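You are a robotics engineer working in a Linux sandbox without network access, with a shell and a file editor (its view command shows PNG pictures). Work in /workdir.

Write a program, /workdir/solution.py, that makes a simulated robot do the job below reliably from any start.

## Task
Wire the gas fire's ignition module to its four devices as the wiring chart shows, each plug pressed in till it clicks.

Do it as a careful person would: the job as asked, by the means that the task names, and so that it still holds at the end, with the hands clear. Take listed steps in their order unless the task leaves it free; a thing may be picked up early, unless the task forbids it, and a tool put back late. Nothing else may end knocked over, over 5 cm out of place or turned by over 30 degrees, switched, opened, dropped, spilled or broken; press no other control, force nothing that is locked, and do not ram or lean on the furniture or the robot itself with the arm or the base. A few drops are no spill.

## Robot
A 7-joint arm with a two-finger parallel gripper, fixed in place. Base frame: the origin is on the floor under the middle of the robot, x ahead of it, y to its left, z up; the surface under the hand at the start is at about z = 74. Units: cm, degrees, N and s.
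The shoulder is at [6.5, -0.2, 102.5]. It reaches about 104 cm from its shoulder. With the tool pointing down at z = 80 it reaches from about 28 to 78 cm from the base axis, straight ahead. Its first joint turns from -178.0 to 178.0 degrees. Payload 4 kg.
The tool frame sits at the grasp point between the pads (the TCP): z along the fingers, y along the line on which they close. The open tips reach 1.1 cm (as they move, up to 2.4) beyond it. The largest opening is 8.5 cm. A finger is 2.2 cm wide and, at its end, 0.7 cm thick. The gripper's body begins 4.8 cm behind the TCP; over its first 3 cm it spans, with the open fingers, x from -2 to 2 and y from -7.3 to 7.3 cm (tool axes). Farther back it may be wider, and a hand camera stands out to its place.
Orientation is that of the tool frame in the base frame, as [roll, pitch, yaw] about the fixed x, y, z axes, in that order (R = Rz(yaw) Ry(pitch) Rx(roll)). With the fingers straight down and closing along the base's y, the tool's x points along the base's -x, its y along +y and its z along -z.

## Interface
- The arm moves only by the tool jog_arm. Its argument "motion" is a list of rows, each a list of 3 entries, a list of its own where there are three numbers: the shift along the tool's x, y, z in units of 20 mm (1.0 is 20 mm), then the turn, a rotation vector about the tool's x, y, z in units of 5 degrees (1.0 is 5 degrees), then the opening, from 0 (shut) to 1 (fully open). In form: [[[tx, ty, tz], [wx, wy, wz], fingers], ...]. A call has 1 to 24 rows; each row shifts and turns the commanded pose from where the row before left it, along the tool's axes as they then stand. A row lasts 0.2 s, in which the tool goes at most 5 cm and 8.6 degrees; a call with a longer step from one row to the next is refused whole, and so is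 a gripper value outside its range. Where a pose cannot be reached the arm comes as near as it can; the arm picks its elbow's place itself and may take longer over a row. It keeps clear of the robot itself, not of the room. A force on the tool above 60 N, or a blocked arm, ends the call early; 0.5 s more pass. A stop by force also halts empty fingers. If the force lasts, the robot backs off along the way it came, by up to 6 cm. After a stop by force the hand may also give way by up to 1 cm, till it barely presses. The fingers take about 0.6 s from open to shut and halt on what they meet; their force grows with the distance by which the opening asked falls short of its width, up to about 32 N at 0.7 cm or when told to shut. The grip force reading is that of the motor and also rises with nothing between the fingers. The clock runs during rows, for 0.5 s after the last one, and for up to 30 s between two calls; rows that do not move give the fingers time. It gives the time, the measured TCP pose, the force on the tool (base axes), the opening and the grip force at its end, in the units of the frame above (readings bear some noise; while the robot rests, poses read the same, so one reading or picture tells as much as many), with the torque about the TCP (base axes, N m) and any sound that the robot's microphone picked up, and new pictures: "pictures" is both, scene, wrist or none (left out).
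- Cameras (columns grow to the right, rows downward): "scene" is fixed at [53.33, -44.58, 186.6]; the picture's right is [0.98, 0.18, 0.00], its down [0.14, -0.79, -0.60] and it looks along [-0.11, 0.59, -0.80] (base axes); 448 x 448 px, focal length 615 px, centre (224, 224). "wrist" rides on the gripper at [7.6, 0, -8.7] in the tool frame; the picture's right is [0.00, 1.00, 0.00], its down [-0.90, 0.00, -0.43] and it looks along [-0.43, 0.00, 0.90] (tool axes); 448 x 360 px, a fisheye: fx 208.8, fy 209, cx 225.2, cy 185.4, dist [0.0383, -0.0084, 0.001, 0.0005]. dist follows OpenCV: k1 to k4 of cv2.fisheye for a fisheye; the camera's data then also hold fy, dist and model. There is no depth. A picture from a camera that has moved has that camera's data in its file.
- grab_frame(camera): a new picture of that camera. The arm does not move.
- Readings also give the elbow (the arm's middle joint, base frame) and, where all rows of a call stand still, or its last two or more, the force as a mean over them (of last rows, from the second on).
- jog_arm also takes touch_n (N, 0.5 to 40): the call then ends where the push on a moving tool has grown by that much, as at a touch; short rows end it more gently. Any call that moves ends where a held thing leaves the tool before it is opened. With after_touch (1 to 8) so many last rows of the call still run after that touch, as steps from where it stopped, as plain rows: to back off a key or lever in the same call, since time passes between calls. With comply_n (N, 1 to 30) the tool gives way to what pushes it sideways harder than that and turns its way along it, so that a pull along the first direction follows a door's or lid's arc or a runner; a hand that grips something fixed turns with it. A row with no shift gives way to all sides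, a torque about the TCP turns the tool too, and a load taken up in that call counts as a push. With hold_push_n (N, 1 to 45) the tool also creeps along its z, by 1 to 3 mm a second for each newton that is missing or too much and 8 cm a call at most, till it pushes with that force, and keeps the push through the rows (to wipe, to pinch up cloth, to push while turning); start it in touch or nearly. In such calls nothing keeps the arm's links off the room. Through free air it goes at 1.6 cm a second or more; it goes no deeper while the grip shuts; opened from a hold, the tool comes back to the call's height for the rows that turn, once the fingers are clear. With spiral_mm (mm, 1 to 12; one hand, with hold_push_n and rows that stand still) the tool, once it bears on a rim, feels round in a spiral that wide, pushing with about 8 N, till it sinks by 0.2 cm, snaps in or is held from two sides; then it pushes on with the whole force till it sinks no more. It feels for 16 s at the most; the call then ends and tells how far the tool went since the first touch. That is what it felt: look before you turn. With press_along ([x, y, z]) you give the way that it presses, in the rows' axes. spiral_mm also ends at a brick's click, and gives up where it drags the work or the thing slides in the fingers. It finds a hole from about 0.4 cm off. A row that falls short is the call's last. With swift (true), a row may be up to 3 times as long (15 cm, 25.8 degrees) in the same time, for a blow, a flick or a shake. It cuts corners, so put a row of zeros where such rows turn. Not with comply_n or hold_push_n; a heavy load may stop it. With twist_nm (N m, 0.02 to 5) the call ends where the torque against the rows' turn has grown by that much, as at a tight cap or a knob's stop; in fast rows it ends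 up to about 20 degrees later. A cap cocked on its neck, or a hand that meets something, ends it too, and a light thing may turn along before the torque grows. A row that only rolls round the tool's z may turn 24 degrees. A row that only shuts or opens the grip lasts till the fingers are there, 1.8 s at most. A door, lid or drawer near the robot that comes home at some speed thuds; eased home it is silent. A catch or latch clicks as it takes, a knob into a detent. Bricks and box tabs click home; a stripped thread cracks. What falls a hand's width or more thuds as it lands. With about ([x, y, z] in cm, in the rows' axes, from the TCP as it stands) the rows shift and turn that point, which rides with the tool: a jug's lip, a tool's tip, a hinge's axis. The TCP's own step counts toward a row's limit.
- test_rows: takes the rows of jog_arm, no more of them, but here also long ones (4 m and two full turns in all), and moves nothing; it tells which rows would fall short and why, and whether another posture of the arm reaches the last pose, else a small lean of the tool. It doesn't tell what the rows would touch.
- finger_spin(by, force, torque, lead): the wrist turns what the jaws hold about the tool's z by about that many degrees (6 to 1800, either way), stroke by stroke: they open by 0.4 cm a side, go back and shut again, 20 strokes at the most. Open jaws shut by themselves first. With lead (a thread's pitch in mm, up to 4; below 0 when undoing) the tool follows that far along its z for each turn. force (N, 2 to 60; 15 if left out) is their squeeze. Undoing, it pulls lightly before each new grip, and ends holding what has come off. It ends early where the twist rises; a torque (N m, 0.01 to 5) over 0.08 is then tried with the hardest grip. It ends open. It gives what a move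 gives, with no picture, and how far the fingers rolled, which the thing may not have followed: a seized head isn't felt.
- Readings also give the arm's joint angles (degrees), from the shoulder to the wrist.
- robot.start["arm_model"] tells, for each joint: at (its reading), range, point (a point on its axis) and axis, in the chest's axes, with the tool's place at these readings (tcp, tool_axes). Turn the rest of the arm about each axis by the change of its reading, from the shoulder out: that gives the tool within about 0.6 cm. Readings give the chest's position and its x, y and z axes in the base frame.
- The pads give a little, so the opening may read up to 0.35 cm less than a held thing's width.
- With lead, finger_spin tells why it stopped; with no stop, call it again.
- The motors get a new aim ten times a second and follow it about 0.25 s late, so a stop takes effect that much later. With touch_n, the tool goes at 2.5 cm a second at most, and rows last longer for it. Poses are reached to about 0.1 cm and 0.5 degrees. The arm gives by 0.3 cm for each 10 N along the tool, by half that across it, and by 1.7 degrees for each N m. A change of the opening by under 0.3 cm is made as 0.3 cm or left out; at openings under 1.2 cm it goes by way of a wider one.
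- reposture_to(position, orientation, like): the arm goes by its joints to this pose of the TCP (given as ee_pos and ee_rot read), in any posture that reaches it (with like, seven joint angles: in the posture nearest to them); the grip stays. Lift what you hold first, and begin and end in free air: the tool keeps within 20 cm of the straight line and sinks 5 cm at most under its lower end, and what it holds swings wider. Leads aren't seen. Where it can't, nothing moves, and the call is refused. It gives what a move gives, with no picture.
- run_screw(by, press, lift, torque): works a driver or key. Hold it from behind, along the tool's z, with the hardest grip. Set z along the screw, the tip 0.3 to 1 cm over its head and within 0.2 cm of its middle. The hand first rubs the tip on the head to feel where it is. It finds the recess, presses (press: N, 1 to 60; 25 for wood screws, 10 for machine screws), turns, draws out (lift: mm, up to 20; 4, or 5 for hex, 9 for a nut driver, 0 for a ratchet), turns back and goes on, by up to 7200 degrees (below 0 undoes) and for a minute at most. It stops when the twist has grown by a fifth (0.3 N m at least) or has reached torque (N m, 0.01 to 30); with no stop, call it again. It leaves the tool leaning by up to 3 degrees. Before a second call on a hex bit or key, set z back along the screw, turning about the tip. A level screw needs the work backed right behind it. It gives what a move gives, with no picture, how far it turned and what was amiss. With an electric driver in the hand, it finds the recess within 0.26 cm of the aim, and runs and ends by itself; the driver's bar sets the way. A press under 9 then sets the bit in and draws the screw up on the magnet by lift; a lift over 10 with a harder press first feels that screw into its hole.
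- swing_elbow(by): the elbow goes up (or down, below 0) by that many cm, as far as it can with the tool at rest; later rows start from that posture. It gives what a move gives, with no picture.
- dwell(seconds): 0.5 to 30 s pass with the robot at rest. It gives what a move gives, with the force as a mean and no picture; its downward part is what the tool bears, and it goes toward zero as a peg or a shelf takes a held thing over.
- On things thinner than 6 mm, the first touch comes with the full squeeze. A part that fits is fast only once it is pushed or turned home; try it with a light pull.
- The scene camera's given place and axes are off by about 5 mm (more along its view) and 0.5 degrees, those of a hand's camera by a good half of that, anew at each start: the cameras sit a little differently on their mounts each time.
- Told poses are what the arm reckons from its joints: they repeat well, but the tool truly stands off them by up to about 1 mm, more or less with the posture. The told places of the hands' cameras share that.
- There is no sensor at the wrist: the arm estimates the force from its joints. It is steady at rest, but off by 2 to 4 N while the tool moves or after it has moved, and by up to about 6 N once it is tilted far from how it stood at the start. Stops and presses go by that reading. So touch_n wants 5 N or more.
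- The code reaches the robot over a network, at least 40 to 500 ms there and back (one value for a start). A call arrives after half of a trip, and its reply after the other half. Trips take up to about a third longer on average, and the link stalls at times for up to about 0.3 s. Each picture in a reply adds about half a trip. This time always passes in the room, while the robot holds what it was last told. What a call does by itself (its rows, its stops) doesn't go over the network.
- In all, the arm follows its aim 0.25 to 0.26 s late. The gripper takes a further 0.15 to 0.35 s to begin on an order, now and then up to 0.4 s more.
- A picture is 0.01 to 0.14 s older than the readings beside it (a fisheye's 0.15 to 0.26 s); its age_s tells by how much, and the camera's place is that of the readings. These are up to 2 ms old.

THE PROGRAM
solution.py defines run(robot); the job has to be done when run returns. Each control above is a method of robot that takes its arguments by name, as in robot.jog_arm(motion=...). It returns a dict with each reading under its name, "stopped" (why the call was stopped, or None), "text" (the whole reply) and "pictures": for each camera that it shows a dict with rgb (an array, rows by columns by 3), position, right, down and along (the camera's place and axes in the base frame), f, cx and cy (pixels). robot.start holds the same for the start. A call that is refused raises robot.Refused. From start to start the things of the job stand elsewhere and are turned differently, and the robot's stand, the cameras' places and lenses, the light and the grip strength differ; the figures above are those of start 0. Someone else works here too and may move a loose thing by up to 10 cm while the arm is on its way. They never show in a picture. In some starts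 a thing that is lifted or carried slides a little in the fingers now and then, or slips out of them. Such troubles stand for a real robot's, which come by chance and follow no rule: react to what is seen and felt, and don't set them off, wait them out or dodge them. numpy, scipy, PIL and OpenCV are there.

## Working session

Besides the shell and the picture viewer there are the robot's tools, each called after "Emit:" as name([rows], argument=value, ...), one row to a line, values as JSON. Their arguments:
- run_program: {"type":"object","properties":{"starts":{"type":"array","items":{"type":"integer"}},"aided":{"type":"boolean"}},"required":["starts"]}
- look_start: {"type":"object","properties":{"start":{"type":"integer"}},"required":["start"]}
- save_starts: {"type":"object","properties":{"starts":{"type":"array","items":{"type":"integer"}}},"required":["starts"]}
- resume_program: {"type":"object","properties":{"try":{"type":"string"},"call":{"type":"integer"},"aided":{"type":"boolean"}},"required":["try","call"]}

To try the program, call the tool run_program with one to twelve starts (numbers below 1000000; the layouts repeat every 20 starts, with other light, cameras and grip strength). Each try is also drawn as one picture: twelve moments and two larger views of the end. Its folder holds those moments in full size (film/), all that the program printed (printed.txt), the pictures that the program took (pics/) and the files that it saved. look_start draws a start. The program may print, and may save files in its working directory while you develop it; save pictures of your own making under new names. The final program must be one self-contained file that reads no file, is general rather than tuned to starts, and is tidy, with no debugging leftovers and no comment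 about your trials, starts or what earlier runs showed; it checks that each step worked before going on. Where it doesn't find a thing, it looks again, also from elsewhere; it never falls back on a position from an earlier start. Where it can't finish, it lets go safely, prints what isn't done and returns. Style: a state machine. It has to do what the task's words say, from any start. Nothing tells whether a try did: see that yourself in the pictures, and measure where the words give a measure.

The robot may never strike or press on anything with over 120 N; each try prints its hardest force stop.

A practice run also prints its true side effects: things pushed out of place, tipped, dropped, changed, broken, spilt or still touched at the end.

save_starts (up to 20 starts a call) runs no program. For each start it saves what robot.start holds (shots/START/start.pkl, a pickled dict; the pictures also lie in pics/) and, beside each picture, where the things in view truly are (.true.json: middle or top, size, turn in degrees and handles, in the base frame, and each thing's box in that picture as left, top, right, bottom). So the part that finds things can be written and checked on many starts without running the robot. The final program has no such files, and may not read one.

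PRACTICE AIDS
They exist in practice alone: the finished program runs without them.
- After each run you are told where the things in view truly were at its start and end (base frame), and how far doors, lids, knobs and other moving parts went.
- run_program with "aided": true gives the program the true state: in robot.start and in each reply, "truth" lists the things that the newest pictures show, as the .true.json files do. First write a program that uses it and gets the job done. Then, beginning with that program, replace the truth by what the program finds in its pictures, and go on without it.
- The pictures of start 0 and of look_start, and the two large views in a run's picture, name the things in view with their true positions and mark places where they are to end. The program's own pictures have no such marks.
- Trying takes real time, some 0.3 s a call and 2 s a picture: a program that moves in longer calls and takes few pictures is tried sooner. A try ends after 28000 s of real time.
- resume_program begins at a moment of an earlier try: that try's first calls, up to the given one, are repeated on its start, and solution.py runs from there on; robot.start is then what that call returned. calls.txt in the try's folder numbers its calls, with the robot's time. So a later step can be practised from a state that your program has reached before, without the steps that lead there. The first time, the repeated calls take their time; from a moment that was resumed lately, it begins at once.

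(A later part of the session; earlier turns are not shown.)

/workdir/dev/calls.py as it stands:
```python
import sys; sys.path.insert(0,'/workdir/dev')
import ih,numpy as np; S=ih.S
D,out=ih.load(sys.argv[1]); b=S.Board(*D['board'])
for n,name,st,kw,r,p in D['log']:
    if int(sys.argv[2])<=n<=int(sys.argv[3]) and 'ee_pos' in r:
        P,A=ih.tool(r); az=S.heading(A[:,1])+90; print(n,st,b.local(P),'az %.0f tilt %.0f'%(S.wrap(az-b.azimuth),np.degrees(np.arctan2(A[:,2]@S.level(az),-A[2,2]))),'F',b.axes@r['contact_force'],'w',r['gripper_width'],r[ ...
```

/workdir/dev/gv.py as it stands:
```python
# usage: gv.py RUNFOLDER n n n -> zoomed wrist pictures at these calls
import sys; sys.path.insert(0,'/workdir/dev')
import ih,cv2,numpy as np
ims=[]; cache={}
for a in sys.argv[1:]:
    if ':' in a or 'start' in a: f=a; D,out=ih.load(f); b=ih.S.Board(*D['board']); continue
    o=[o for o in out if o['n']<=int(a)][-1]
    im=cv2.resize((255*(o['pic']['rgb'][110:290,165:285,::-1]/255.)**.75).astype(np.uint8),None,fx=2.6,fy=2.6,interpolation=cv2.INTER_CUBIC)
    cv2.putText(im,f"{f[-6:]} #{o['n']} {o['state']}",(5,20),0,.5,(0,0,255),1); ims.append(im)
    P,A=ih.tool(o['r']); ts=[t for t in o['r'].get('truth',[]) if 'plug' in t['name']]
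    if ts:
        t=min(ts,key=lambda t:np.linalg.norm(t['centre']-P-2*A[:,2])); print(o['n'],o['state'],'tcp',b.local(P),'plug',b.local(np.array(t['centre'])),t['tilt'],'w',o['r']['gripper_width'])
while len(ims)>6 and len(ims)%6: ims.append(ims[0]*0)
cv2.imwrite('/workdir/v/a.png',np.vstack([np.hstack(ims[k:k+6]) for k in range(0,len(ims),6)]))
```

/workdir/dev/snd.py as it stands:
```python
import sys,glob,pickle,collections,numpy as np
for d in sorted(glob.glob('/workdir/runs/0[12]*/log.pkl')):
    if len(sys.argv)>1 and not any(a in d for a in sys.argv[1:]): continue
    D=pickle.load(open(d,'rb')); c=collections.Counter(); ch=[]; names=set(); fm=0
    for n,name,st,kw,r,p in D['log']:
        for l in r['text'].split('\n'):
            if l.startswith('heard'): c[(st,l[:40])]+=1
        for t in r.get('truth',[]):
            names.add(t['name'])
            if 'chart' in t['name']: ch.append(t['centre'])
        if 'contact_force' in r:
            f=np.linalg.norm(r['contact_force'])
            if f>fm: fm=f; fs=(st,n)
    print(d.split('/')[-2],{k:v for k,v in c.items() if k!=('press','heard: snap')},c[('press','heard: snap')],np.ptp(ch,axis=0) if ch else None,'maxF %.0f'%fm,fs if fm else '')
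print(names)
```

Emit:
run_program(starts=[20,22,23,27,29,30,31,32,46,48,57,58], aided=true)

```text
start 20: the program ran to its end; ended at 1030 s after 406 calls; force stops 0; side effects: none; picture: runs/022_start20/film.png
truly, at the start (base frame, cm): red lead middle [49.8, 38.8, 74.4]; red plug middle [38.7, 35.6, 74.6], turned -45.0 degrees; red plug middle [46.4, 27.8, 74.6], turned -45.0 degrees; blue lead middle [42.5, 43.8, 74.3]; blue plug middle [32.7, 37.7, 74.6], turned -29.0 degrees; blue plug middle [42.3, 32.3, 74.6], turned -29.0 degrees; yellow lead middle [27.0, 56.1, 74.3]; yellow plug middle [15.9, 52.8, 74.6], turned -45.0 degrees; yellow plug middle [23.7, 45.0, 74.6], turned -45.0 degrees; green lead middle [68.7, 19.9, 74.3]; green plug middle [57.9, 15.7, 74.6], turned -41.0 degrees; green plug middle [66.3, 8.6, 74.6], turned -41.0 degrees
truly, at the end (base frame, cm): red lead middle [30.1, 30.1, 83.2]; red plug middle [23.2, 28.2, 79.0], turned -105.0 degrees; red plug middle [28.3, 23.1, 79.0], turned 54.0 degrees; blue lead middle [26.6, 31.0, 83.7]; blue plug middle [16.8, 34.5, 79.0], turned -108.0 degrees; blue plug middle [31.2, 20.1, 79.0], turned 121.0 degrees; yellow lead middle [43.4, 11.5, 82.4]; yellow plug middle [34.2, 17.1, 79.0], turned 54.0 degrees; yellow plug middle [48.6, 2.7, 79.0], turned 11.0 degrees; green lead middle [35.5, 10.4, 84.2]; green plug middle [37.2, 14.1, 79.1], turned 136.0 degrees; green plug middle [42.3, 9.1, 79.0], turned -8.0 degrees
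RESULT filled 8 tries [1, 1, 2, 1, 2, 1, 2, 1] real 1914

start 22: the program ran to its end; ended at 978 s after 342 calls; force stops 0; side effects: none; picture: runs/022_start22/film.png
truly, at the start (base frame, cm): red lead middle [56.8, -20.7, 74.3]; red plug middle [46.7, -15.1, 74.6], turned -90.0 degrees; red plug middle [46.6, -26.1, 74.6], turned -90.0 degrees; blue lead middle [62.2, -1.6, 74.3]; blue plug middle [52.1, 4.1, 74.6], turned -91.0 degrees; blue plug middle [51.9, -6.9, 74.6], turned -91.0 degrees; yellow lead middle [58.6, 11.8, 74.3]; yellow plug middle [51.2, 20.7, 74.6], turned -112.0 degrees; yellow plug middle [47.1, 10.5, 74.6], turned -112.0 degrees; green lead middle [60.1, -28.3, 74.4]; green plug middle [51.3, -20.9, 74.6], turned -102.0 degrees; green plug middle [49.1, -31.6, 74.6], turned -102.0 degrees
truly, at the end (base frame, cm): red lead middle [35.8, 0.0, 80.3]; red plug middle [31.3, 3.5, 79.0], turned -179.0 degrees; red plug middle [31.3, -3.7, 79.0], turned 111.0 degrees; blue lead middle [34.9, 3.0, 82.0]; blue plug middle [31.3, 12.5, 79.0], turned -154.0 degrees; blue plug middle [31.3, -7.9, 79.0], turned 125.0 degrees; yellow lead middle [34.6, -22.8, 80.9]; yellow plug middle [31.3, -12.1, 79.0], turned 94.0 degrees; yellow plug middle [31.3, -32.5, 79.1], turned -30.0 degrees; green lead middle [28.6, -16.8, 86.0]; green plug middle [31.3, -16.3, 79.0], turned 65.0 degrees; green plug middle [31.3, -23.5, 79.0], turned -42.0 degrees
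RESULT filled 8 tries [1, 1, 2, 1, 2, 1, 2, 1] real 1709

start 23: the program ran to its end; ended at 951 s after 384 calls; force stops 0; side effects: none; picture: runs/022_start23/film.png
truly, at the start (base frame, cm): red lead middle [61.1, -36.6, 74.3]; red plug middle [55.1, -26.7, 74.6], turned -119.0 degrees; red plug middle [49.6, -36.3, 74.6], turned -120.0 degrees; blue lead middle [55.5, -18.5, 74.3]; blue plug middle [44.6, -14.6, 74.6], turned -82.0 degrees; blue plug middle [46.2, -25.4, 74.6], turned -82.0 degrees; yellow lead middle [55.2, -0.3, 74.3]; yellow plug middle [47.4, 8.2, 74.6], turned -109.0 degrees; yellow plug middle [43.7, -2.1, 74.6], turned -109.0 degrees; green lead middle [68.2, -39.2, 74.3]; green plug middle [56.2, -35.3, 74.6], turned -66.0 degrees; green plug middle [60.7, -45.4, 74.6], turned -66.0 degrees; wiring chart middle [76.7, -14.9, 87.3], turned -92.0 degrees
truly, at the end (base frame, cm): red lead middle [35.3, -15.0, 79.9]; red plug middle [31.3, -11.5, 79.0], turned 163.0 degrees; red plug middle [31.4, -18.8, 79.1], turned 121.0 degrees; blue lead middle [34.4, -12.4, 81.4]; blue plug middle [31.3, -2.5, 79.0], turned -178.0 degrees; blue plug middle [31.3, -22.9, 79.0], turned 130.0 degrees; yellow lead middle [34.9, -37.8, 81.2]; yellow plug middle [31.3, -27.1, 79.1], turned 94.0 degrees; yellow plug middle [31.3, -47.5, 79.0], turned -32.0 degrees; green lead middle [30.1, -31.4, 86.7]; green plug middle [31.3, -38.5, 79.0], turned -55.0 degrees; green plug middle [31.3, -31.3, 79.0], turned 166.0 degrees
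RESULT filled 8 tries [1, 1, 2, 1, 2, 1, 2, 1] real 1710

start 27: the program ran to its end; ended at 991 s after 385 calls; force stops 0; side effects: none; picture: runs/022_start27/film.png
truly, at the start (base frame, cm): red lead middle [59.7, -28.0, 74.3]; red plug middle [50.6, -21.0, 74.6], turned -99.0 degrees; red plug middle [48.8, -31.9, 74.6], turned -99.0 degrees; blue lead middle [56.0, -14.8, 74.3]; blue plug middle [47.9, -6.6, 74.6], turned -107.0 degrees; blue plug middle [44.7, -17.1, 74.6], turned -107.0 degrees; yellow lead middle [60.6, 1.1, 74.3]; yellow plug middle [54.3, 10.8, 74.6], turned -119.0 degrees; yellow plug middle [49.0, 1.2, 74.6], turned -119.0 degrees; green lead middle [55.4, -47.0, 74.3]; green plug middle [45.7, -40.7, 74.6], turned -95.0 degrees; green plug middle [44.8, -51.7, 74.6], turned -95.0 degrees
truly, at the end (base frame, cm): red lead middle [35.8, -10.3, 80.3]; red plug middle [31.3, -6.5, 79.0], turned 165.0 degrees; red plug middle [31.3, -13.8, 79.1], turned 98.0 degrees; blue lead middle [35.1, -7.2, 81.7]; blue plug middle [31.3, 2.5, 79.0], turned -175.0 degrees; blue plug middle [31.3, -18.0, 79.1], turned 108.0 degrees; yellow lead middle [35.1, -32.8, 81.3]; yellow plug middle [31.3, -22.1, 79.0], turned 101.0 degrees; yellow plug middle [31.3, -42.5, 79.0], turned -29.0 degrees; green lead middle [27.9, -27.1, 85.2]; green plug middle [31.3, -26.3, 79.0], turned 66.0 degrees; green plug middle [31.3, -33.5, 79.0], turned -60.0 degrees
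RESULT filled 8 tries [1, 1, 2, 1, 2, 1, 2, 1] real 1773

start 29: the program ran to its end; ended at 852 s after 341 calls; force stops 0; side effects: none; picture: runs/022_start29/film.png
truly, at the start (base frame, cm): red lead middle [60.7, 39.6, 74.3]; red plug middle [49.1, 39.0, 74.6], turned -59.0 degrees; red plug middle [54.9, 29.6, 74.6], turned -59.0 degrees; blue lead middle [44.0, 49.1, 74.4]; blue plug middle [32.5, 48.5, 74.6], turned -59.0 degrees; blue plug middle [38.2, 39.1, 74.6], turned -59.0 degrees; yellow lead middle [40.0, 59.7, 74.3]; yellow plug middle [29.1, 54.7, 74.6], turned -38.0 degrees; yellow plug middle [39.3, 48.2, 74.6], turned -36.0 degrees; green lead middle [71.8, 19.1, 74.3]; green plug middle [60.3, 20.3, 74.6], turned -68.0 degrees; green plug middle [64.5, 10.1, 74.6], turned -68.0 degrees
truly, at the end (base frame, cm): red lead middle [28.8, 36.8, 81.0]; red plug middle [23.2, 35.2, 79.0], turned -108.0 degrees; red plug middle [28.3, 30.1, 79.0], turned 143.0 degrees; blue lead middle [26.7, 38.2, 82.5]; blue plug middle [16.8, 41.6, 79.0], turned -105.0 degrees; blue plug middle [31.2, 27.2, 79.0], turned 115.0 degrees; yellow lead middle [44.3, 19.3, 81.3]; yellow plug middle [34.2, 24.2, 79.0], turned 145.0 degrees; yellow plug middle [48.7, 9.8, 79.0], turned 13.0 degrees; green lead middle [36.0, 17.0, 83.1]; green plug middle [37.2, 21.2, 79.0], turned 154.0 degrees; green plug middle [42.3, 16.1, 79.0], turned -6.0 degrees
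RESULT filled 8 tries [1, 1, 2, 1, 1, 1, 2, 1] real 1559

start 30: the program ran to its end; ended at 1054 s after 420 calls; force stops 1, the hardest at 60 N; side effects: none; picture: runs/022_start30/film.png
truly, at the start (base frame, cm): red lead middle [58.3, -19.7, 74.3]; red plug middle [53.1, -9.4, 74.6], turned -124.0 degrees; red plug middle [46.9, -18.4, 74.6], turned -124.0 degrees; blue lead middle [56.0, -2.3, 74.3]; blue plug middle [46.5, 4.2, 74.6], turned -96.0 degrees; blue plug middle [45.3, -6.8, 74.6], turned -96.0 degrees; yellow lead middle [52.9, 31.5, 74.3]; yellow plug middle [41.4, 30.6, 74.6], turned -58.0 degrees; yellow plug middle [47.3, 21.4, 74.6], turned -58.0 degrees; green lead middle [62.8, -31.5, 74.3]; green plug middle [58.5, -23.7, 74.6], turned -123.0 degrees; green plug middle [52.6, -33.0, 74.6], turned -122.0 degrees; wiring chart middle [73.9, -9.4, 87.3], turned -86.0 degrees
truly, at the end (base frame, cm): red lead middle [36.1, 5.8, 80.5]; red plug middle [31.3, 8.5, 79.0], turned -161.0 degrees; red plug middle [31.3, 1.3, 79.0], turned 100.0 degrees; blue lead middle [35.4, 7.8, 82.1]; blue plug middle [31.3, 17.5, 79.0], turned -154.0 degrees; blue plug middle [31.3, -3.0, 79.0], turned 91.0 degrees; yellow lead middle [34.0, -17.5, 82.3]; yellow plug middle [31.3, -7.1, 79.0], turned 6.0 degrees; yellow plug middle [31.3, -27.5, 79.1], turned -32.0 degrees; green lead middle [32.4, -13.9, 85.5]; green plug middle [31.3, -11.3, 79.1], turned 156.0 degrees; green plug middle [31.3, -18.5, 79.0], turned -44.0 degrees
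RESULT filled 8 tries [2, 1, 1, 1, 2, 1, 2, 1] real 1940

start 31: the program ran to its end; ended at 927 s after 423 calls; force stops 0; side effects: none; picture: runs/022_start31/film.png
truly, at the start (base frame, cm): red lead middle [46.9, 48.4, 74.4]; red plug middle [37.4, 41.2, 74.6], turned -26.0 degrees; red plug middle [47.8, 37.1, 74.6], turned -26.0 degrees; blue lead middle [47.1, 50.1, 74.3]; blue plug middle [36.0, 46.9, 74.6], turned -50.0 degrees; blue plug middle [43.6, 39.2, 74.6], turned -39.0 degrees; yellow lead middle [39.7, 69.4, 74.3]; yellow plug middle [31.0, 64.7, 74.6], turned -31.0 degrees; yellow plug middle [40.4, 59.1, 74.6], turned -31.0 degrees; green lead middle [62.3, 39.6, 74.3]; green plug middle [54.4, 31.1, 74.6], turned -15.0 degrees; green plug middle [65.0, 28.4, 74.6], turned -15.0 degrees
truly, at the end (base frame, cm): red lead middle [29.3, 37.2, 82.1]; red plug middle [23.2, 35.2, 79.0], turned -101.0 degrees; red plug middle [28.3, 30.1, 79.0], turned 121.0 degrees; blue lead middle [26.7, 38.1, 83.2]; blue plug middle [16.8, 41.6, 79.0], turned -104.0 degrees; blue plug middle [31.2, 27.2, 79.0], turned 122.0 degrees; yellow lead middle [44.8, 19.1, 83.1]; yellow plug middle [34.2, 24.2, 79.0], turned 145.0 degrees; yellow plug middle [48.7, 9.7, 79.1], turned 13.0 degrees; green lead middle [37.7, 20.0, 81.1]; green plug middle [42.3, 16.1, 79.0], turned -5.0 degrees; green plug middle [37.2, 21.2, 79.0], turned -26.0 degrees
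RESULT filled 8 tries [1, 1, 2, 1, 1, 1, 2, 1] real 1778

start 32: the program ran to its end; ended at 1185 s after 475 calls; force stops 0; side effects: none; picture: runs/022_start32/film.png
truly, at the start (base frame, cm): red lead middle [62.7, -17.8, 74.3]; red plug middle [53.0, -10.7, 74.6], turned -92.0 degrees; red plug middle [52.7, -21.7, 74.6], turned -92.0 degrees; blue lead middle [54.8, -10.0, 74.3]; blue plug middle [44.3, -5.1, 74.6], turned -87.0 degrees; blue plug middle [45.0, -16.1, 74.6], turned -87.0 degrees; yellow lead middle [54.1, 24.5, 74.3]; yellow plug middle [43.3, 28.5, 74.6], turned -82.0 degrees; yellow plug middle [44.8, 17.6, 74.6], turned -82.0 degrees; green lead middle [48.9, -47.5, 74.3]; green plug middle [44.2, -37.0, 74.6], turned -128.0 degrees; green plug middle [37.5, -45.7, 74.6], turned -128.0 degrees; wiring chart middle [78.7, -6.9, 87.3], turned -94.0 degrees
truly, at the end (base frame, cm): red lead middle [34.6, -2.4, 80.2]; red plug middle [31.3, 3.5, 79.0], turned -179.0 degrees; red plug middle [31.3, -3.8, 79.1], turned 126.0 degrees; blue lead middle [35.5, 2.8, 81.7]; blue plug middle [31.3, 12.5, 79.0], turned -155.0 degrees; blue plug middle [31.3, -7.9, 79.0], turned 80.0 degrees; yellow lead middle [33.7, -22.3, 82.4]; yellow plug middle [31.3, -12.1, 79.0], turned 11.0 degrees; yellow plug middle [31.3, -32.6, 79.1], turned -29.0 degrees; green lead middle [34.0, -21.8, 81.4]; green plug middle [31.3, -23.5, 79.1], turned -65.0 degrees; green plug middle [31.3, -16.3, 79.0], turned -116.0 degrees
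RESULT filled 8 tries [2, 1, 2, 3, 2, 1, 2, 1] real 2092

start 46: the program ran to its end; ended at 982 s after 396 calls; force stops 0; side effects: none; picture: runs/022_start46/film.png
truly, at the start (base frame, cm): red lead middle [59.6, -8.2, 74.3]; red plug middle [48.2, -7.1, 74.6], turned -67.0 degrees; red plug middle [52.4, -17.3, 74.6], turned -67.0 degrees; blue lead middle [59.8, -7.2, 74.4]; blue plug middle [49.6, -2.0, 74.6], turned -83.0 degrees; blue plug middle [49.8, -13.3, 74.6], turned -89.0 degrees; yellow lead middle [58.7, 15.6, 74.3]; yellow plug middle [47.3, 17.8, 74.6], turned -72.0 degrees; yellow plug middle [50.6, 7.3, 74.6], turned -72.0 degrees; green lead middle [58.6, -42.2, 74.3]; green plug middle [47.9, -37.8, 74.6], turned -84.0 degrees; green plug middle [49.0, -48.8, 74.6], turned -84.0 degrees; wiring chart middle [77.7, -17.2, 87.3], turned -93.0 degrees
truly, at the end (base frame, cm): red lead middle [35.9, -4.8, 80.3]; red plug middle [31.3, -1.5, 79.0], turned 169.0 degrees; red plug middle [31.3, -8.7, 79.0], turned 101.0 degrees; blue lead middle [35.6, -2.1, 82.0]; blue plug middle [31.3, 7.5, 79.0], turned -157.0 degrees; blue plug middle [31.3, -12.9, 79.0], turned 85.0 degrees; yellow lead middle [34.0, -27.3, 82.6]; yellow plug middle [31.3, -17.1, 79.0], turned 11.0 degrees; yellow plug middle [31.3, -37.5, 79.0], turned -34.0 degrees; green lead middle [34.3, -26.4, 81.4]; green plug middle [31.3, -28.5, 79.0], turned -78.0 degrees; green plug middle [31.3, -21.3, 79.0], turned -115.0 degrees
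RESULT filled 8 tries [1, 1, 2, 2, 3, 1, 2, 1] real 1729

start 48: the program ran to its end; ended at 976 s after 379 calls; force stops 0; side effects: none; picture: runs/022_start48/film.png
truly, at the start (base frame, cm): red lead middle [61.7, 39.6, 74.3]; red plug middle [54.6, 30.5, 74.6], turned -17.0 degrees; red plug middle [65.3, 28.6, 74.6], turned -9.0 degrees; blue lead middle [60.1, 37.5, 74.4]; blue plug middle [49.0, 34.4, 74.6], turned -45.0 degrees; blue plug middle [56.6, 26.5, 74.6], turned -46.0 degrees; yellow lead middle [52.4, 55.5, 74.3]; yellow plug middle [43.5, 49.0, 74.6], turned -31.0 degrees; yellow plug middle [52.9, 43.4, 74.6], turned -31.0 degrees; green lead middle [85.3, 25.8, 74.3]; green plug middle [73.6, 22.3, 74.6], turned -9.0 degrees; green plug middle [84.5, 20.6, 74.6], turned -9.0 degrees; wiring chart middle [79.6, 47.9, 87.3], turned -41.0 degrees
truly, at the end (base frame, cm): red lead middle [46.7, 26.0, 86.5]; red plug middle [40.9, 24.6, 79.0], turned -107.0 degrees; red plug middle [46.0, 19.5, 79.1], turned 26.0 degrees; blue lead middle [44.2, 25.8, 82.6]; blue plug middle [34.5, 31.0, 79.0], turned -111.0 degrees; blue plug middle [49.0, 16.6, 79.0], turned 156.0 degrees; yellow lead middle [61.7, 8.9, 81.2]; yellow plug middle [51.9, 13.6, 79.0], turned 144.0 degrees; yellow plug middle [66.4, -0.9, 79.1], turned 22.0 degrees; green lead middle [56.2, 8.6, 84.7]; green plug middle [60.0, 5.5, 79.0], turned -7.0 degrees; green plug middle [54.9, 10.6, 79.0], turned -109.0 degrees
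RESULT filled 8 tries [1, 1, 2, 3, 2, 1, 2, 1] real 1821

start 57: the program ran to its end; ended at 1212 s after 412 calls; force stops 0; side effects: none; picture: runs/022_start57/film.png
truly, at the start (base frame, cm): red lead middle [56.1, -3.4, 74.3]; red plug middle [47.2, 4.7, 74.6], turned -104.0 degrees; red plug middle [45.4, -6.2, 74.6], turned -104.0 degrees; blue lead middle [55.7, 7.2, 74.4]; blue plug middle [44.5, 10.1, 74.6], turned -72.0 degrees; blue plug middle [47.5, -0.8, 74.6], turned -79.0 degrees; yellow lead middle [59.3, 16.9, 74.4]; yellow plug middle [53.9, 27.2, 74.6], turned -125.0 degrees; yellow plug middle [47.8, 18.2, 74.6], turned -122.0 degrees; green lead middle [56.7, -27.2, 74.3]; green plug middle [46.4, -22.1, 74.6], turned -88.0 degrees; green plug middle [46.8, -33.1, 74.6], turned -88.0 degrees; wiring chart middle [77.9, -11.4, 87.3], turned -96.0 degrees
truly, at the end (base frame, cm): red lead middle [33.3, 0.9, 80.7]; red plug middle [31.3, 8.5, 79.0], turned -161.0 degrees; red plug middle [31.3, 1.3, 79.0], turned 10.0 degrees; blue lead middle [36.1, 7.0, 81.5]; blue plug middle [31.3, 17.5, 79.0], turned -145.0 degrees; blue plug middle [31.3, -2.9, 79.0], turned 31.0 degrees; yellow lead middle [34.0, -18.2, 84.6]; yellow plug middle [31.3, -27.5, 79.1], turned -25.0 degrees; yellow plug middle [31.3, -7.1, 79.0], turned -83.0 degrees; green lead middle [28.3, -12.2, 86.1]; green plug middle [31.3, -11.3, 79.0], turned 66.0 degrees; green plug middle [31.3, -18.5, 79.0], turned -43.0 degrees
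RESULT filled 8 tries [1, 1, 1, 2, 2, 1, 3, 2] real 2252

start 58: the program ran to its end; ended at 965 s after 384 calls; force stops 0; side effects: none; picture: runs/022_start58/film.png
truly, at the start (base frame, cm): red lead middle [63.5, 29.6, 74.3]; red plug middle [52.2, 27.6, 74.6], turned -52.0 degrees; red plug middle [59.0, 19.0, 74.6], turned -52.0 degrees; blue lead middle [50.9, 45.7, 74.3]; blue plug middle [39.4, 46.4, 74.6], turned -64.0 degrees; blue plug middle [44.0, 36.4, 74.6], turned -65.0 degrees; yellow lead middle [47.4, 53.2, 74.4]; yellow plug middle [36.0, 50.4, 74.6], turned -47.0 degrees; yellow plug middle [43.8, 42.4, 74.6], turned -50.0 degrees; green lead middle [77.1, 17.1, 74.3]; green plug middle [65.6, 15.7, 74.6], turned -55.0 degrees; green plug middle [71.9, 6.7, 74.6], turned -55.0 degrees
truly, at the end (base frame, cm): red lead middle [33.4, 33.2, 81.9]; red plug middle [26.7, 31.7, 79.0], turned -109.0 degrees; red plug middle [31.8, 26.5, 79.1], turned 106.0 degrees; blue lead middle [30.2, 34.7, 83.2]; blue plug middle [20.4, 38.1, 79.0], turned -104.0 degrees; blue plug middle [34.7, 23.6, 79.1], turned 100.0 degrees; yellow lead middle [47.7, 15.5, 81.0]; yellow plug middle [37.8, 20.7, 79.0], turned 138.0 degrees; yellow plug middle [52.2, 6.2, 79.0], turned 16.0 degrees; green lead middle [43.7, 16.9, 89.1]; green plug middle [40.8, 17.7, 79.1], turned 57.0 degrees; green plug middle [45.9, 12.7, 79.1], turned -20.0 degrees
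RESULT filled 8 tries [1, 1, 2, 1, 1, 2, 2, 1] real 1872
```

```bash
cd /workdir && python3 dev/odd.py 022 170; python3 dev/snd.py 022_
```

```text
== 022_start20
   5/1 long press 22
   2/1 FLATTEN 0.69 2.52/1 3.07/1 3.06/1 3.02/6 2.84/8 2.74/13 2.73/18 2.72/25 2.65/29 2.25/27 2.28/3 2.28/3
   3/1 SWEPT 281 299
   4/1 RESULT filled 8 tries [1, 1, 2, 1, 2, 1, 2, 1] real 1914
== 022_start22
   5/1 #58 jog_ t=177 p=[ 54.65 -20.06  77.09] F=[0.3 0.2 0.9] w=1.27 J=[-42  47 -24  99  20  29  25] stopped in row 3: touch
   END red plug [ 0.12 13.51  4.99] 0
   END red plug [0.11 6.31 4.99] 0
   END blue plug [ 0.13 22.51  4.99] 0
   END blue plug [0.1  2.11 4.99] 0
   END yellow plug [ 0.1  -2.09  4.99] 0
   END yellow plug [  0.07 -22.49   5.09] 1
   END green plug [ 0.09 -6.29  4.99] 0
   END green plug [  0.08 -13.49   4.99] 0
   4/1 RESULT filled 8 tries [1, 1, 2, 1, 2, 1, 2, 1] real 1709
== 022_start23
   6/1 FLATTEN 0.74 2.48/-1 3.21/-3 3.18/-3 3.04/2 2.76/4 2.74/8 2.74/14 2.63/17 2.22/15 2.24/1 2.23/0
   6/1 long press 36
   4/1 RESULT filled 8 tries [1, 1, 2, 1, 2, 1, 2, 1] real 1710
== 022_start27
   2/1 press: no click
   2/1 long press 14
   2/1 FLATTEN 1.30 2.45/3 3.74/0 3.75/0 3.65/6 3.52/12 3.18/12 2.82/11 2.54/11 2.47/16 2.49/3 2.49/3
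   4/1 RESULT filled 8 tries [1, 1, 2, 1, 2, 1, 2, 1] real 1773
== 022_start29
   4/1 RESULT filled 8 tries [1, 1, 2, 1, 1, 1, 2, 1] real 1559
== 022_start30
   6/2 long press 34
   1/1 long press 18
   2/1 #208 jog_ t=500 p=[31.62 -0.51 80.15] F=[-0.31  0.11 34.58] w=1.28 J=[ -6  41  35 128 -51  62   4] stopped in row 3: the force on the tool passed its limit at 60 N (the r
   2/1 long press 14
   3/1 #295 jog_ t=736 p=[33.45 -4.81 82.49] F=[ 1.4  2.2 -2.2] w=1.31 J=[-38  34   2 124 -34  51 -22] stopped in row 5: touch
   3/1 SWEPT 284 302
   3/1 long press 20
   4/1 RESULT filled 8 tries [2, 1, 1, 1, 2, 1, 2, 1] real 1940
== 022_start31
   5/1 SWEPT 63 81
   5/1 long press 29
   0/1 long press 29
   3/1 SWEPT 284 302
   7/1 #326 jog_ t=716 p=[52.64 27.82 77.16] F=[-1.1  0.1  2.3] w=1.28 J=[-16  74 -70  89  53  53  48] stopped in row 3: touch
   4/1 SWEPT 386 404
   4/1 RESULT filled 8 tries [1, 1, 2, 1, 1, 1, 2, 1] real 1778
== 022_start32
   2/1 #170 jog_ t=437 p=[50.74 -6.45 76.25] F=[-5.24 -1.19  5.08] w=1.39 J=[ 68  79  60 123 -30   5 -70] stopped in row 3: the held thing left the tool
   2/1 FLATTEN 0.88 2.35/2 3.38/1 3.39/1 3.16/4 3.05/9 2.96/14 2.25/5 2.25/1 2.25/1
   2/1 FLATTEN 0.88 2.25/1 3.30/-0 3.45/3 3.43/9 3.37/15 3.33/22 3.30/27 3.28/34 3.53/7 3.54/7
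   2/1 #195 jog_ t=474 p=[51.89 -8.11 77.63] F=[-3.3 -0.1  4.3] w=0.72 J=[ 64  76  60 124 -29   2 -67] stopped in row 1: the held thing left the tool
   2/1 FLATTEN 1.24 3.67/3 3.23/2 3.68/1 3.74/1 3.54/4 3.43/10 3.38/15 3.35/20 3.32/27 3.30/34 3.63/4 3.63/4
   2/1 FLATTEN 1.24 3.56/2 3.68/1 3.69/1 3.50/4 3.43/9 3.39/14 3.33/22 3.29/28 3.26/33 3.50/8 3.50/8
   2/1 FLATTEN 1.30
   2/1 regrip: the plug will not sit well in the jaws
   2/1 [recover] #207
   2/1 #208 jog_ t=502 p=[51.86 -8.12 77.63] F=[-3.1 -0.5  5.6] w=0.72 J=[ 64  77  60 124 -29   2 -67] stopped in row 1: touch
   2/2 regrip: the plug will not sit well in the jaws
   2/2 [recover] #238
   3/1 SWEPT 352 370
   4/1 RESULT filled 8 tries [2, 1, 2, 3, 2, 1, 2, 1] real 2092
== 022_start46
   2/1 0 cost 0.0 az 8; seat [25.37  3.44] az 5 straight 0 cost 1.6 ASIDE blue flip 180
   3/1 #285 jog_ t=712 p=[ 30.2  -14.73  82.39] F=[ 1.7  1.1 -1. ] w=1.27 J=[-51  36   5 117 -28  57 -17] stopped in row 3: touch
   3/1 SWEPT 272 290
   4/1 RESULT filled 8 tries [1, 1, 2, 2, 3, 1, 2, 1] real 1729
== 022_start48
   1/2 MISSED blue plug [12.73 14.85  0.59] -40.0 90
   2/1 ost 0.0 az 3; seat [14.56 -6.86] az 33 straight -45 cost 2.4 ASIDE blue flip 180
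   2/2 #163 jog_ t=418 p=[66.08 27.85 78.04] F=[ 1.1 -0.9  1.1] w=1.24 J=[ 30  63  16  51 -15  67 -53] stopped in row 1: the held thing left the tool
   2/2 set_down: stopped in row 1: the held thing left the tool
   2/2 [recover] #163
   2/2 #164 jog_ t=419 p=[66.08 27.89 77.56] F=[ 1.2 -0.9  2.2] w=1.27 J=[ 30  64  16  51 -15  67 -53] stopped in row 1: the held thing left the tool
   2/2 MISSED blue plug [12.66 14.78  0.59] -56.0 90
   END red plug [ 0.07 13.53  4.99] 0
   END red plug [0.06 6.32 5.09] 1
   END blue plug [ 0.09 22.58  4.99] 0
   END blue plug [0.12 2.15 4.99] 1
   END yellow plug [ 0.04 -2.02  4.99] 0
   END yellow plug [ -0.   -22.53   5.09] 1
   END green plug [  0.02 -13.48   4.99] 1
   END green plug [ 0.03 -6.27  4.99] 1
   4/1 RESULT filled 8 tries [1, 1, 2, 3, 2, 1, 2, 1] real 1821
== 022_start57
   2/1 cost 0.0 az 23; seat [23.69  7.3 ] az 29 straight 0 cost 1.7 ASIDE blue flip 180
   0/2 MISSED yellow plug [12.72 22.92  0.7 ] -144.0 89
   3/1 SWEPT 243 261
   3/1 MISSED yellow plug [ 7.22 18.11  1.6 ] -173.0 62
   3/1 #291 jog_ t=819 p=[52.5  13.8  76.36] F=[ 0.1 -0.8  1.5] w=3.00 J=[ 20  45   6  99  -7  37 -88] stopped in row 7: touch
   3/1 FETCH 7 [21.13 18.78  2.6 ] tilt 0.0 to [array([21.13, 18.78, 13.  ]), array([17.73, 15.  , 13.  ]), array([14.8 , 15.  ,  4.45])] cost 13.4 w 3.0
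   3/1 MISSED yellow plug [ 7.32 18.21  1.5 ] -177.0 64
   7/2 #308 jog_ t=885 p=[45.84 -4.97 76.99] F=[1.  0.7 2.3] w=1.31 J=[-47  51 -53 116  57  39  19] stopped in row 4: touch
   7/2 MISSED yellow plug [ 7.32 17.91  1.5 ] -177.0 66
   7/3 #324 jog_ t=943 p=[ 45.72 -15.14  77.04] F=[-1.5 -0.1  1.4] w=1.81 J=[-11  39   8 111   2  30 -89] stopped in row 3: touch
   7/3 MISSED yellow plug [7.43 8.11 1.9 ] -65.0 52
   7/3 FETCH 4 [5.38 0.37 7.82] tilt 0.0 to [array([ 5.38,  0.37, 16.  ]), array([ 16.67, -22.5 ,  16.  ]), array([ 13.  , -22.5 ,   5.35])] cost 13.7 w 3.04
   4/2 RESULT filled 8 tries [1, 1, 1, 2, 2, 1, 3, 2] real 2252
== 022_start58
   1/2 FLATTEN 0.71 2.43/-1 3.14/-2 3.12/-2 3.03/2 2.81/4 2.76/9 2.76/13 2.74/18 2.60/22 2.40/23 2.41/1 2.41/1
   2/1 long press 14
   3/1  0.0 az -9; seat [23.26 10.28] az -4 straight -45 cost 1.6 ASIDE yellow flip 180
   3/2 long press 22
   3/2 #286 jog_ t=710 p=[42.07 24.79 89.8 ] F=[ 2.2  0.  -5.2] w=2.17 J=[ 25  49  -4  69  -8  94 -17] stopped in row 15: touch
   3/2 #289 jog_ t=712 p=[41.9  24.69 90.22] F=[-0.1 -0.5 -8.3] w=2.17 J=[ 25  48  -4  69  -8  94 -17] stopped in row 1: touch
   4/1 RESULT filled 8 tries [1, 1, 2, 1, 1, 2, 2, 1] real 1872
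022_start20 {} 8 [0. 0. 0.] maxF 31 ('press', 395)
022_start22 {} 8 [0. 0. 0.] maxF 29 ('press', 213)
022_start23 {} 8 [0. 0. 0.] maxF 28 ('press', 113)
022_start27 {} 8 [0. 0. 0.] maxF 48 ('press', 168)
022_start29 {} 8 [0. 0. 0.] maxF 32 ('press', 137)
022_start30 {} 8 [0. 0. 0.] maxF 41 ('press', 204)
022_start31 {} 8 [0. 0. 0.] maxF 32 ('press', 197)
022_start32 {} 8 [0. 0. 0.] maxF 35 ('regrip', 180)
022_start46 {} 8 [0. 0. 0.] maxF 31 ('press', 43)
022_start48 {} 8 [0. 0. 0.] maxF 35 ('press', 129)
022_start57 {} 8 [0. 0. 0.] maxF 33 ('press', 170)
022_start58 {} 8 [0. 0. 0.] maxF 29 ('press', 138)
{'red plug', 'green lead', 'red lead', 'blue plug', 'green plug', 'wiring chart', 'yellow lead', 'blue lead', 'yellow plug'}
```

```bash
cd /workdir && for f in runs/021_*/dbg.txt runs/022_*/dbg.txt; do awk -v f=$(echo $f | cut -d/ -f2) '/SOCKET/{s=$2"/"$4} /^    aim/{a=$0} /^    press:/{n=gsub("/","/"); if(n>12){print f, s; print a; print}}' $f; done | cut -c1-420
```

```text
021_start13 1/2
    aim #134: w 1.28 reserve 0.88 face [ 1.5  -1.51 -0.11] true off [-0.07 -0.04  0.16] tilt 4 lean 101
    press: -0.49/0 0.14/1s 0.15/9 0.14/17 0.15/25 0.16/6 -0.28/-0 -0.50/0 0.14/1s 0.15/9 0.14/17 0.14/24 0.35/7 -0.44/0 -0.52/0 0.47/-1s 0.47/8 0.55/14 0.64/19 0.87/20 1.07/22! 1.07/31
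021_start15 6/2
    aim #61: w 1.29 reserve 0.73 face [ 1.5  -1.4   0.01] true off [0.06 0.06 0.22] tilt 6 lean -131
    press: -0.45/-1 -0.57/0 -0.42/-0 -0.03/0s -0.04/7 -0.03/14 -0.04/21 -0.03/9 -0.02/0 -0.57/-0 -0.05/2s -0.05/9 -0.05/16 -0.06/22 -0.02/12 0.00/-1 -0.54/-0 0.30/0s 0.29/7 0.34/13 0.41/17 0.49/21 0.65/24 0.83/28! 0.91/32
021_start15 4/1
    aim #365: w 1.29 reserve 1.31 face [ 1.5  -1.48 -0.12] true off [ 0.02 -0.14  0.14] tilt 8 lean 3
    press: -0.50/0 0.05/2s 0.07/9 0.07/16 0.06/23 0.07/9 -0.22/-1 -0.46/-1 0.08/1s 0.08/8 0.08/16 0.09/0 -0.50/-1 0.41/0s 0.41/7 0.53/12 0.69/17 0.90/18! 0.99/25
021_start18 1/2
    aim #122: w 1.27 reserve 1.00 face [ 1.48 -1.26  0.11] true off [-0.02  0.08  0.29] tilt 7 lean 117
    press: -0.50/-1 0.39/-0s 0.39/6 0.43/11 0.46/16 0.54/22 0.64/27 0.73/32 1.50/22! 1.54/28 1.63/33 2.03/31 2.02/38 2.02/46
021_start18 0/1
    aim #196: w 1.33 reserve 0.47 face [ 1.5  -1.2   0.05] true off [-0.01 -0.    0.25] tilt 8 lean 122
    press: -0.49/-1 0.30/-1s 0.30/5 0.32/11 0.37/16 0.41/22 0.46/27 0.55/32 1.40/20! 1.41/26 1.47/32 1.48/37 1.48/44
021_start18 3/1
    aim #236: w 1.27 reserve 1.23 face [ 1.5  -1.47  0.09] true off [-0.1   0.11  0.32] tilt 0 lean -36
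    press: -0.50/1 0.12/2s 0.12/8 0.11/14 0.11/21 0.11/8 -0.23/0 -0.44/0 0.11/2s 0.10/7 0.10/14 0.10/20 0.33/3 -0.40/-0 -0.52/-1 0.44/1s 0.44/5 0.52/10 0.61/14 0.90/14 1.06/18! 1.06/25
021_start19 1/2
    aim #134: w 1.28 reserve 0.45 face [ 1.5  -1.47 -0.03] true off [-0.03 -0.13  0.03] tilt 6 lean 109
    press: -0.42/1 -0.55/-0 0.04/1s 0.04/9 0.04/16 0.04/24 0.04/11 -0.16/1 -0.47/1 0.04/2s 0.03/9 0.04/17 0.03/24 0.04/12 -0.08/0 -0.54/1 0.36/1s 0.37/8 0.41/13 0.47/20 0.53/24 0.89/25! 0.91/30 0.95/37
021_start19 0/2
    aim #235: w 1.28 reserve 0.39 face [ 1.5  -1.36 -0.11] true off [ 0.08 -0.2   0.01] tilt 3 lean 122
    press: -0.50/1 -0.04/2s -0.04/7 -0.04/14 -0.05/21 -0.04/10 -0.08/0 -0.49/-0 -0.05/1s -0.05/8 -0.05/15 -0.05/22 -0.05/12 -0.06/1 -0.47/-0 0.27/-2s 0.27/4 0.29/10 0.36/15 0.42/21 0.50/26 0.85/24! 0.85/32
021_start25 1/2
    aim #129: w 1.28 reserve 1.10 face [ 1.5  -1.29  0.06] true off [-0.03  0.08  0.24] tilt 5 lean 90
    press: -0.49/-1 0.40/-3s 0.38/6 0.41/13 0.50/19 0.58/26 0.62/32 1.36/23! 1.40/27 1.50/33 2.07/24 2.08/31 2.11/40
021_start28 0/1
    aim #282: w 1.27 reserve 0.91 face [ 1.5  -1.39 -0.06] true off [ 0.03 -0.19 -0.03] tilt 6 lean 115
    press: -0.56/-1 -0.03/0s -0.03/8 -0.03/15 -0.03/22 -0.03/10 -0.13/-2 -0.50/-1 -0.04/-1s -0.04/6 -0.04/14 -0.04/21 -0.02/10 -0.07/-1 -0.50/-2 0.38/-1s 0.38/7 0.43/12 0.56/16 0.84/16! 0.89/22 0.90/27
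021_start4 0/2
    aim #199: w 1.28 reserve 0.37 face [ 1.5  -1.39 -0.04] true off [ 0.08 -0.02  0.02] tilt 6 lean 118
    press: -0.46/-1 -0.04/1s -0.03/8 -0.04/15 -0.04/23 -0.04/10 -0.03/3 -0.55/0 -0.04/-1s -0.04/7 -0.04/14 -0.04/21 -0.03/13 0.03/-1 -0.57/1 0.26/1s 0.27/7 0.31/14 0.37/18 0.46/22 0.81/22 0.88/27! 1.04/31
022_start20 5/1
    aim #74: w 1.32 reserve 1.16 face [ 1.49 -1.41 -0.17] true off [ 0.05 -0.24  0.13] tilt 1 lean 92
    press: -0.51/0 -0.01/1s -0.01/8 -0.01/15 0.01/21 0.02/6 -0.15/0 -0.51/-0 0.02/1s 0.01/8 0.01/15 0.01/22 0.29/7 -0.40/0 -0.50/-0 0.15/1s 0.31/5 0.44/8 0.54/12 0.88/12! 0.96/16 0.97/23
022_start23 6/1
    aim #42: w 1.28 reserve 0.89 face [ 1.49 -1.25  0.19] true off [0.13 0.29 0.05] tilt 1 lean -147
    press: -0.51/0 -0.08/2s -0.09/8 -0.08/13 -0.07/18 -0.06/9 -0.13/3 -0.38/-1 -0.12/1s -0.15/7 -0.15/12 -0.15/18 0.23/5 -0.13/-2 -0.68/-1 -0.11/1s -0.11/8 -0.11/14 -0.12/20 -0.12/12 -0.07/4 -0.42/0 -0.12/2s -0.11/7 -0.09/13 -0.09/19 0.26/5 -0.36/-0 -0.57/-0 0.35/2s 0.35/6 0.45/10 0.73/10! 0.87/13 0.86/19 0.87/25
022_start27 2/1
    aim #153: w 1.31 reserve 1.06 face [ 1.5 -1.2 -0. ] true off [-0.02  0.02  0.32] tilt 8 lean -73
    press: -0.51/-2 0.29/0s 0.37/7 0.40/12 0.48/18 0.52/26 0.57/31 0.61/38 0.71/42 1.59/27 1.60/34 1.69/39 1.87/43 2.06/47
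022_start30 6/2
    aim #53: w 1.31 reserve 0.78 face [ 1.49 -1.28  0.17] true off [0.14 0.21 0.  ] tilt 1 lean -134
    press: -0.61/-4 -0.45/-4 -0.11/-3s -0.10/5 -0.10/14 -0.10/3 -0.31/-5 -0.49/-4 -0.10/-2s -0.11/5 -0.10/13 0.12/-3 -0.49/-5 -0.06/-2s -0.07/5 -0.07/11 -0.07/19 -0.06/8 -0.10/-2 -0.46/-3 -0.10/-1s -0.10/6 -0.11/14 -0.11/21 -0.11/9 -0.10/-0 -0.39/-4 0.11/-6s 0.18/0 0.29/3 0.44/7 0.81/8! 0.84/14 0.85/20
022_start30 1/1
    aim #150: w 1.28 reserve 0.60 face [ 1.49 -1.43  0.07] true off [-0.06  0.02  0.31] tilt 2 lean 108
    press: -0.52/-4 0.07/-3s 0.06/5 0.06/14 0.11/-3 -0.54/-3 0.08/-1s 0.09/7 0.09/17 0.11/-2 -0.49/-4 0.38/-5s 0.39/2 0.50/7 0.60/13 0.95/13! 1.02/18 1.02/28
022_start30 2/1
    aim #194: w 1.31 reserve 1.20 face [ 1.5  -1.21  0.11] true off [-0.05  0.03  0.27] tilt 7 lean -80
    press: -0.47/-3 0.36/-3s 0.37/6 0.41/12 0.49/19 0.56/25 0.65/31 0.79/36 0.84/41 1.66/26! 1.67/33 1.76/39 2.17/35s 2.19/6
022_start30 3/1
    aim #284: w 1.31 reserve 1.07 face [ 1.5  -1.42  0.11] true off [-0.06  0.02  0.26] tilt 1 lean -89
    press: -0.44/-3 0.11/-3s 0.11/5 0.11/14 0.11/23 0.11/6 -0.17/-4 -0.55/-4 0.09/-4s 0.09/5 0.09/13 0.12/-4 -0.44/-3 0.17/-3s 0.37/-0 0.50/4 0.65/9 0.92/9! 1.03/13 1.03/18
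022_start31 5/1
    aim #63: w 1.28 reserve 0.90 face [ 1.48 -1.33 -0.08] true off [ 0.04 -0.33 -0.06] tilt 0 lean 109
    press: -0.46/2 -0.03/3s -0.03/10 -0.03/16 -0.03/22 0.23/5 -0.33/0 -0.47/3 -0.04/1s -0.04/8 -0.04/15 -0.05/22 0.03/14 -0.07/2 -0.49/2 -0.01/3s -0.02/10 -0.02/17 -0.01/23 0.21/7 -0.30/1 -0.51/0 0.31/1s 0.31/6 0.41/10 0.49/15 0.93/13! 0.94/19 0.94/26
022_start31 0/1
    aim #229: w 1.32 reserve 0.79 face [ 1.5  -1.32 -0.09] true off [ 0.06 -0.2   0.03] tilt 1 lean 120
    press: -0.46/2 -0.00/1s 0.01/8 0.01/15 0.01/21 0.01/10 -0.12/0 -0.51/1 -0.05/2s -0.04/9 -0.05/16 -0.05/22 -0.02/11 0.00/-1 -0.54/1 -0.02/2s -0.02/9 -0.03/16 -0.02/22 0.22/5 -0.31/3 -0.49/-1 0.16/1s 0.25/4 0.43/9 0.51/11 0.90/9! 0.91/15 0.90/22
022_start58 2/1
    aim #163: w 1.31 reserve 0.97 face [ 1.48 -1.3   0.17] true off [0.14 0.04 0.03] tilt 3 lean -119
    press: -0.46/-1 -0.01/0s -0.01/7 -0.02/15 -0.01/23 0.26/4 -0.43/-1 -0.40/-2 0.37/-2s 0.37/4 0.46/10 0.64/13 0.86/14! 0.86/23
022_start58 3/2
    aim #258: w 1.27 reserve 0.91 face [ 1.5  -1.4   0.15] true off [ 0.04  0.11 -0.06] tilt 1 lean -35
    press: -0.49/-1 0.04/0s 0.04/7 0.04/14 0.04/20 0.06/7 -0.12/-2 -0.51/-2 -0.01/-1s -0.01/6 -0.01/12 -0.01/19 0.29/3 -0.32/-2 -0.53/-2 0.06/-1s 0.27/2 0.38/5 0.54/9 0.74/11 0.96/13! 0.96/20
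```

```bash
cd /workdir && python3 dev/calls.py 022_start30 194 212; python3 dev/gv.py 022_start30 190 193 195 022_start27 152 154 156
```

```text
194 aim [0.33 4.39 9.92] az -80 tilt -33 F [ 1.8  1.1 -2.5] w 1.31 32.6 3 
195 clear_socket [0.4  4.54 8.64] az -80 tilt -33 F [-1.4  1.6 -2.3] w 1.31 33.0 5 
196 press [0.32 4.44 8.84] az -80 tilt -33 F [ 2.1  1.2 -2.6] w 1.28 32.4 4 
197 press [0.3  4.46 8.01] az -80 tilt -33 F [-0.6  0.8 -2.7] w 1.28 32.8 4 stopped in row 4: the force on the tool changed by
198 press [0.31 4.45 7.99] az -80 tilt -34 F [-0.9  0.5  5.5] w 1.28 32.7 3 
199 press [0.29 4.45 7.94] az -80 tilt -34 F [-0.7 -0.6 12.4] w 1.28 32.7 3 
200 press [0.31 4.43 7.85] az -80 tilt -34 F [-0.4  0.3 18.3] w 1.28 32.4 3 
201 press [0.34 4.45 7.78] az -80 tilt -34 F [-2.  -1.2 24.8] w 1.28 32.7 3 
202 press [0.39 4.44 7.68] az -79 tilt -34 F [-3.  -1.3 30.8] w 1.28 32.2 3 
203 press [0.37 4.47 7.54] az -80 tilt -34 F [-2.3 -1.8 35.7] w 1.31 33.2 3 
204 press [0.39 4.48 7.48] az -79 tilt -35 F [-2.4 -1.4 40.5] w 1.28 32.5 3 
205 press [0.34 4.56 6.67] az -80 tilt -34 F [-1.5  2.1 25.9] w 1.28 32.3 3 
206 press [0.34 4.56 6.66] az -79 tilt -34 F [-1.6  1.2 32.4] w 1.28 33.0 3 
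207 press [0.35 4.58 6.56] az -79 tilt -35 F [-1.1  1.2 39.1] w 1.28 32.2 3 
208 press [0.36 4.56 6.15] az -79 tilt -35 F [ 0.   1.  -2.2] w 1.28 32.4 3 stopped in row 3: the force on the tool passed its
209 press [0.35 4.6  6.16] az -80 tilt -34 F [-0.4  0.6  6. ] w 1.28 32.6 3 
210 let_go [0.35 4.6  6.16] az -80 tilt -34 F [ 0.3  0.6 -2. ] w 1.28 32.6 1 
211 let_go [0.35 4.59 6.16] az -80 tilt -34 F [ 0.1 -0.  -2.7] w 2.16 0.0 3 
212 let_go [ 1.49 -1.44 15.22] az -80 tilt -34 F [ 0.7  1.2 -4. ] w 2.2 0.0 15 
189 lean_back tcp [17.99  3.86  2.51] plug [19.24  1.96  0.9 ] 82 w 1.31
189 lean_back tcp [17.99  3.86  2.51] plug [19.24  1.96  0.9 ] 82 w 1.31
195 clear_socket tcp [0.4  4.54 8.64] plug [0.14 6.08 6.3 ] 8 w 1.31
148 lean_back tcp [15.51 -1.95  2.47] plug [16.   -4.03  0.9 ] 81 w 1.31
154 clear_socket tcp [0.49 4.52 8.4 ] plug [0.09 6.06 6.2 ] 8 w 1.31
154 clear_socket tcp [0.49 4.52 8.4 ] plug [0.09 6.06 6.2 ] 8 w 1.31
```

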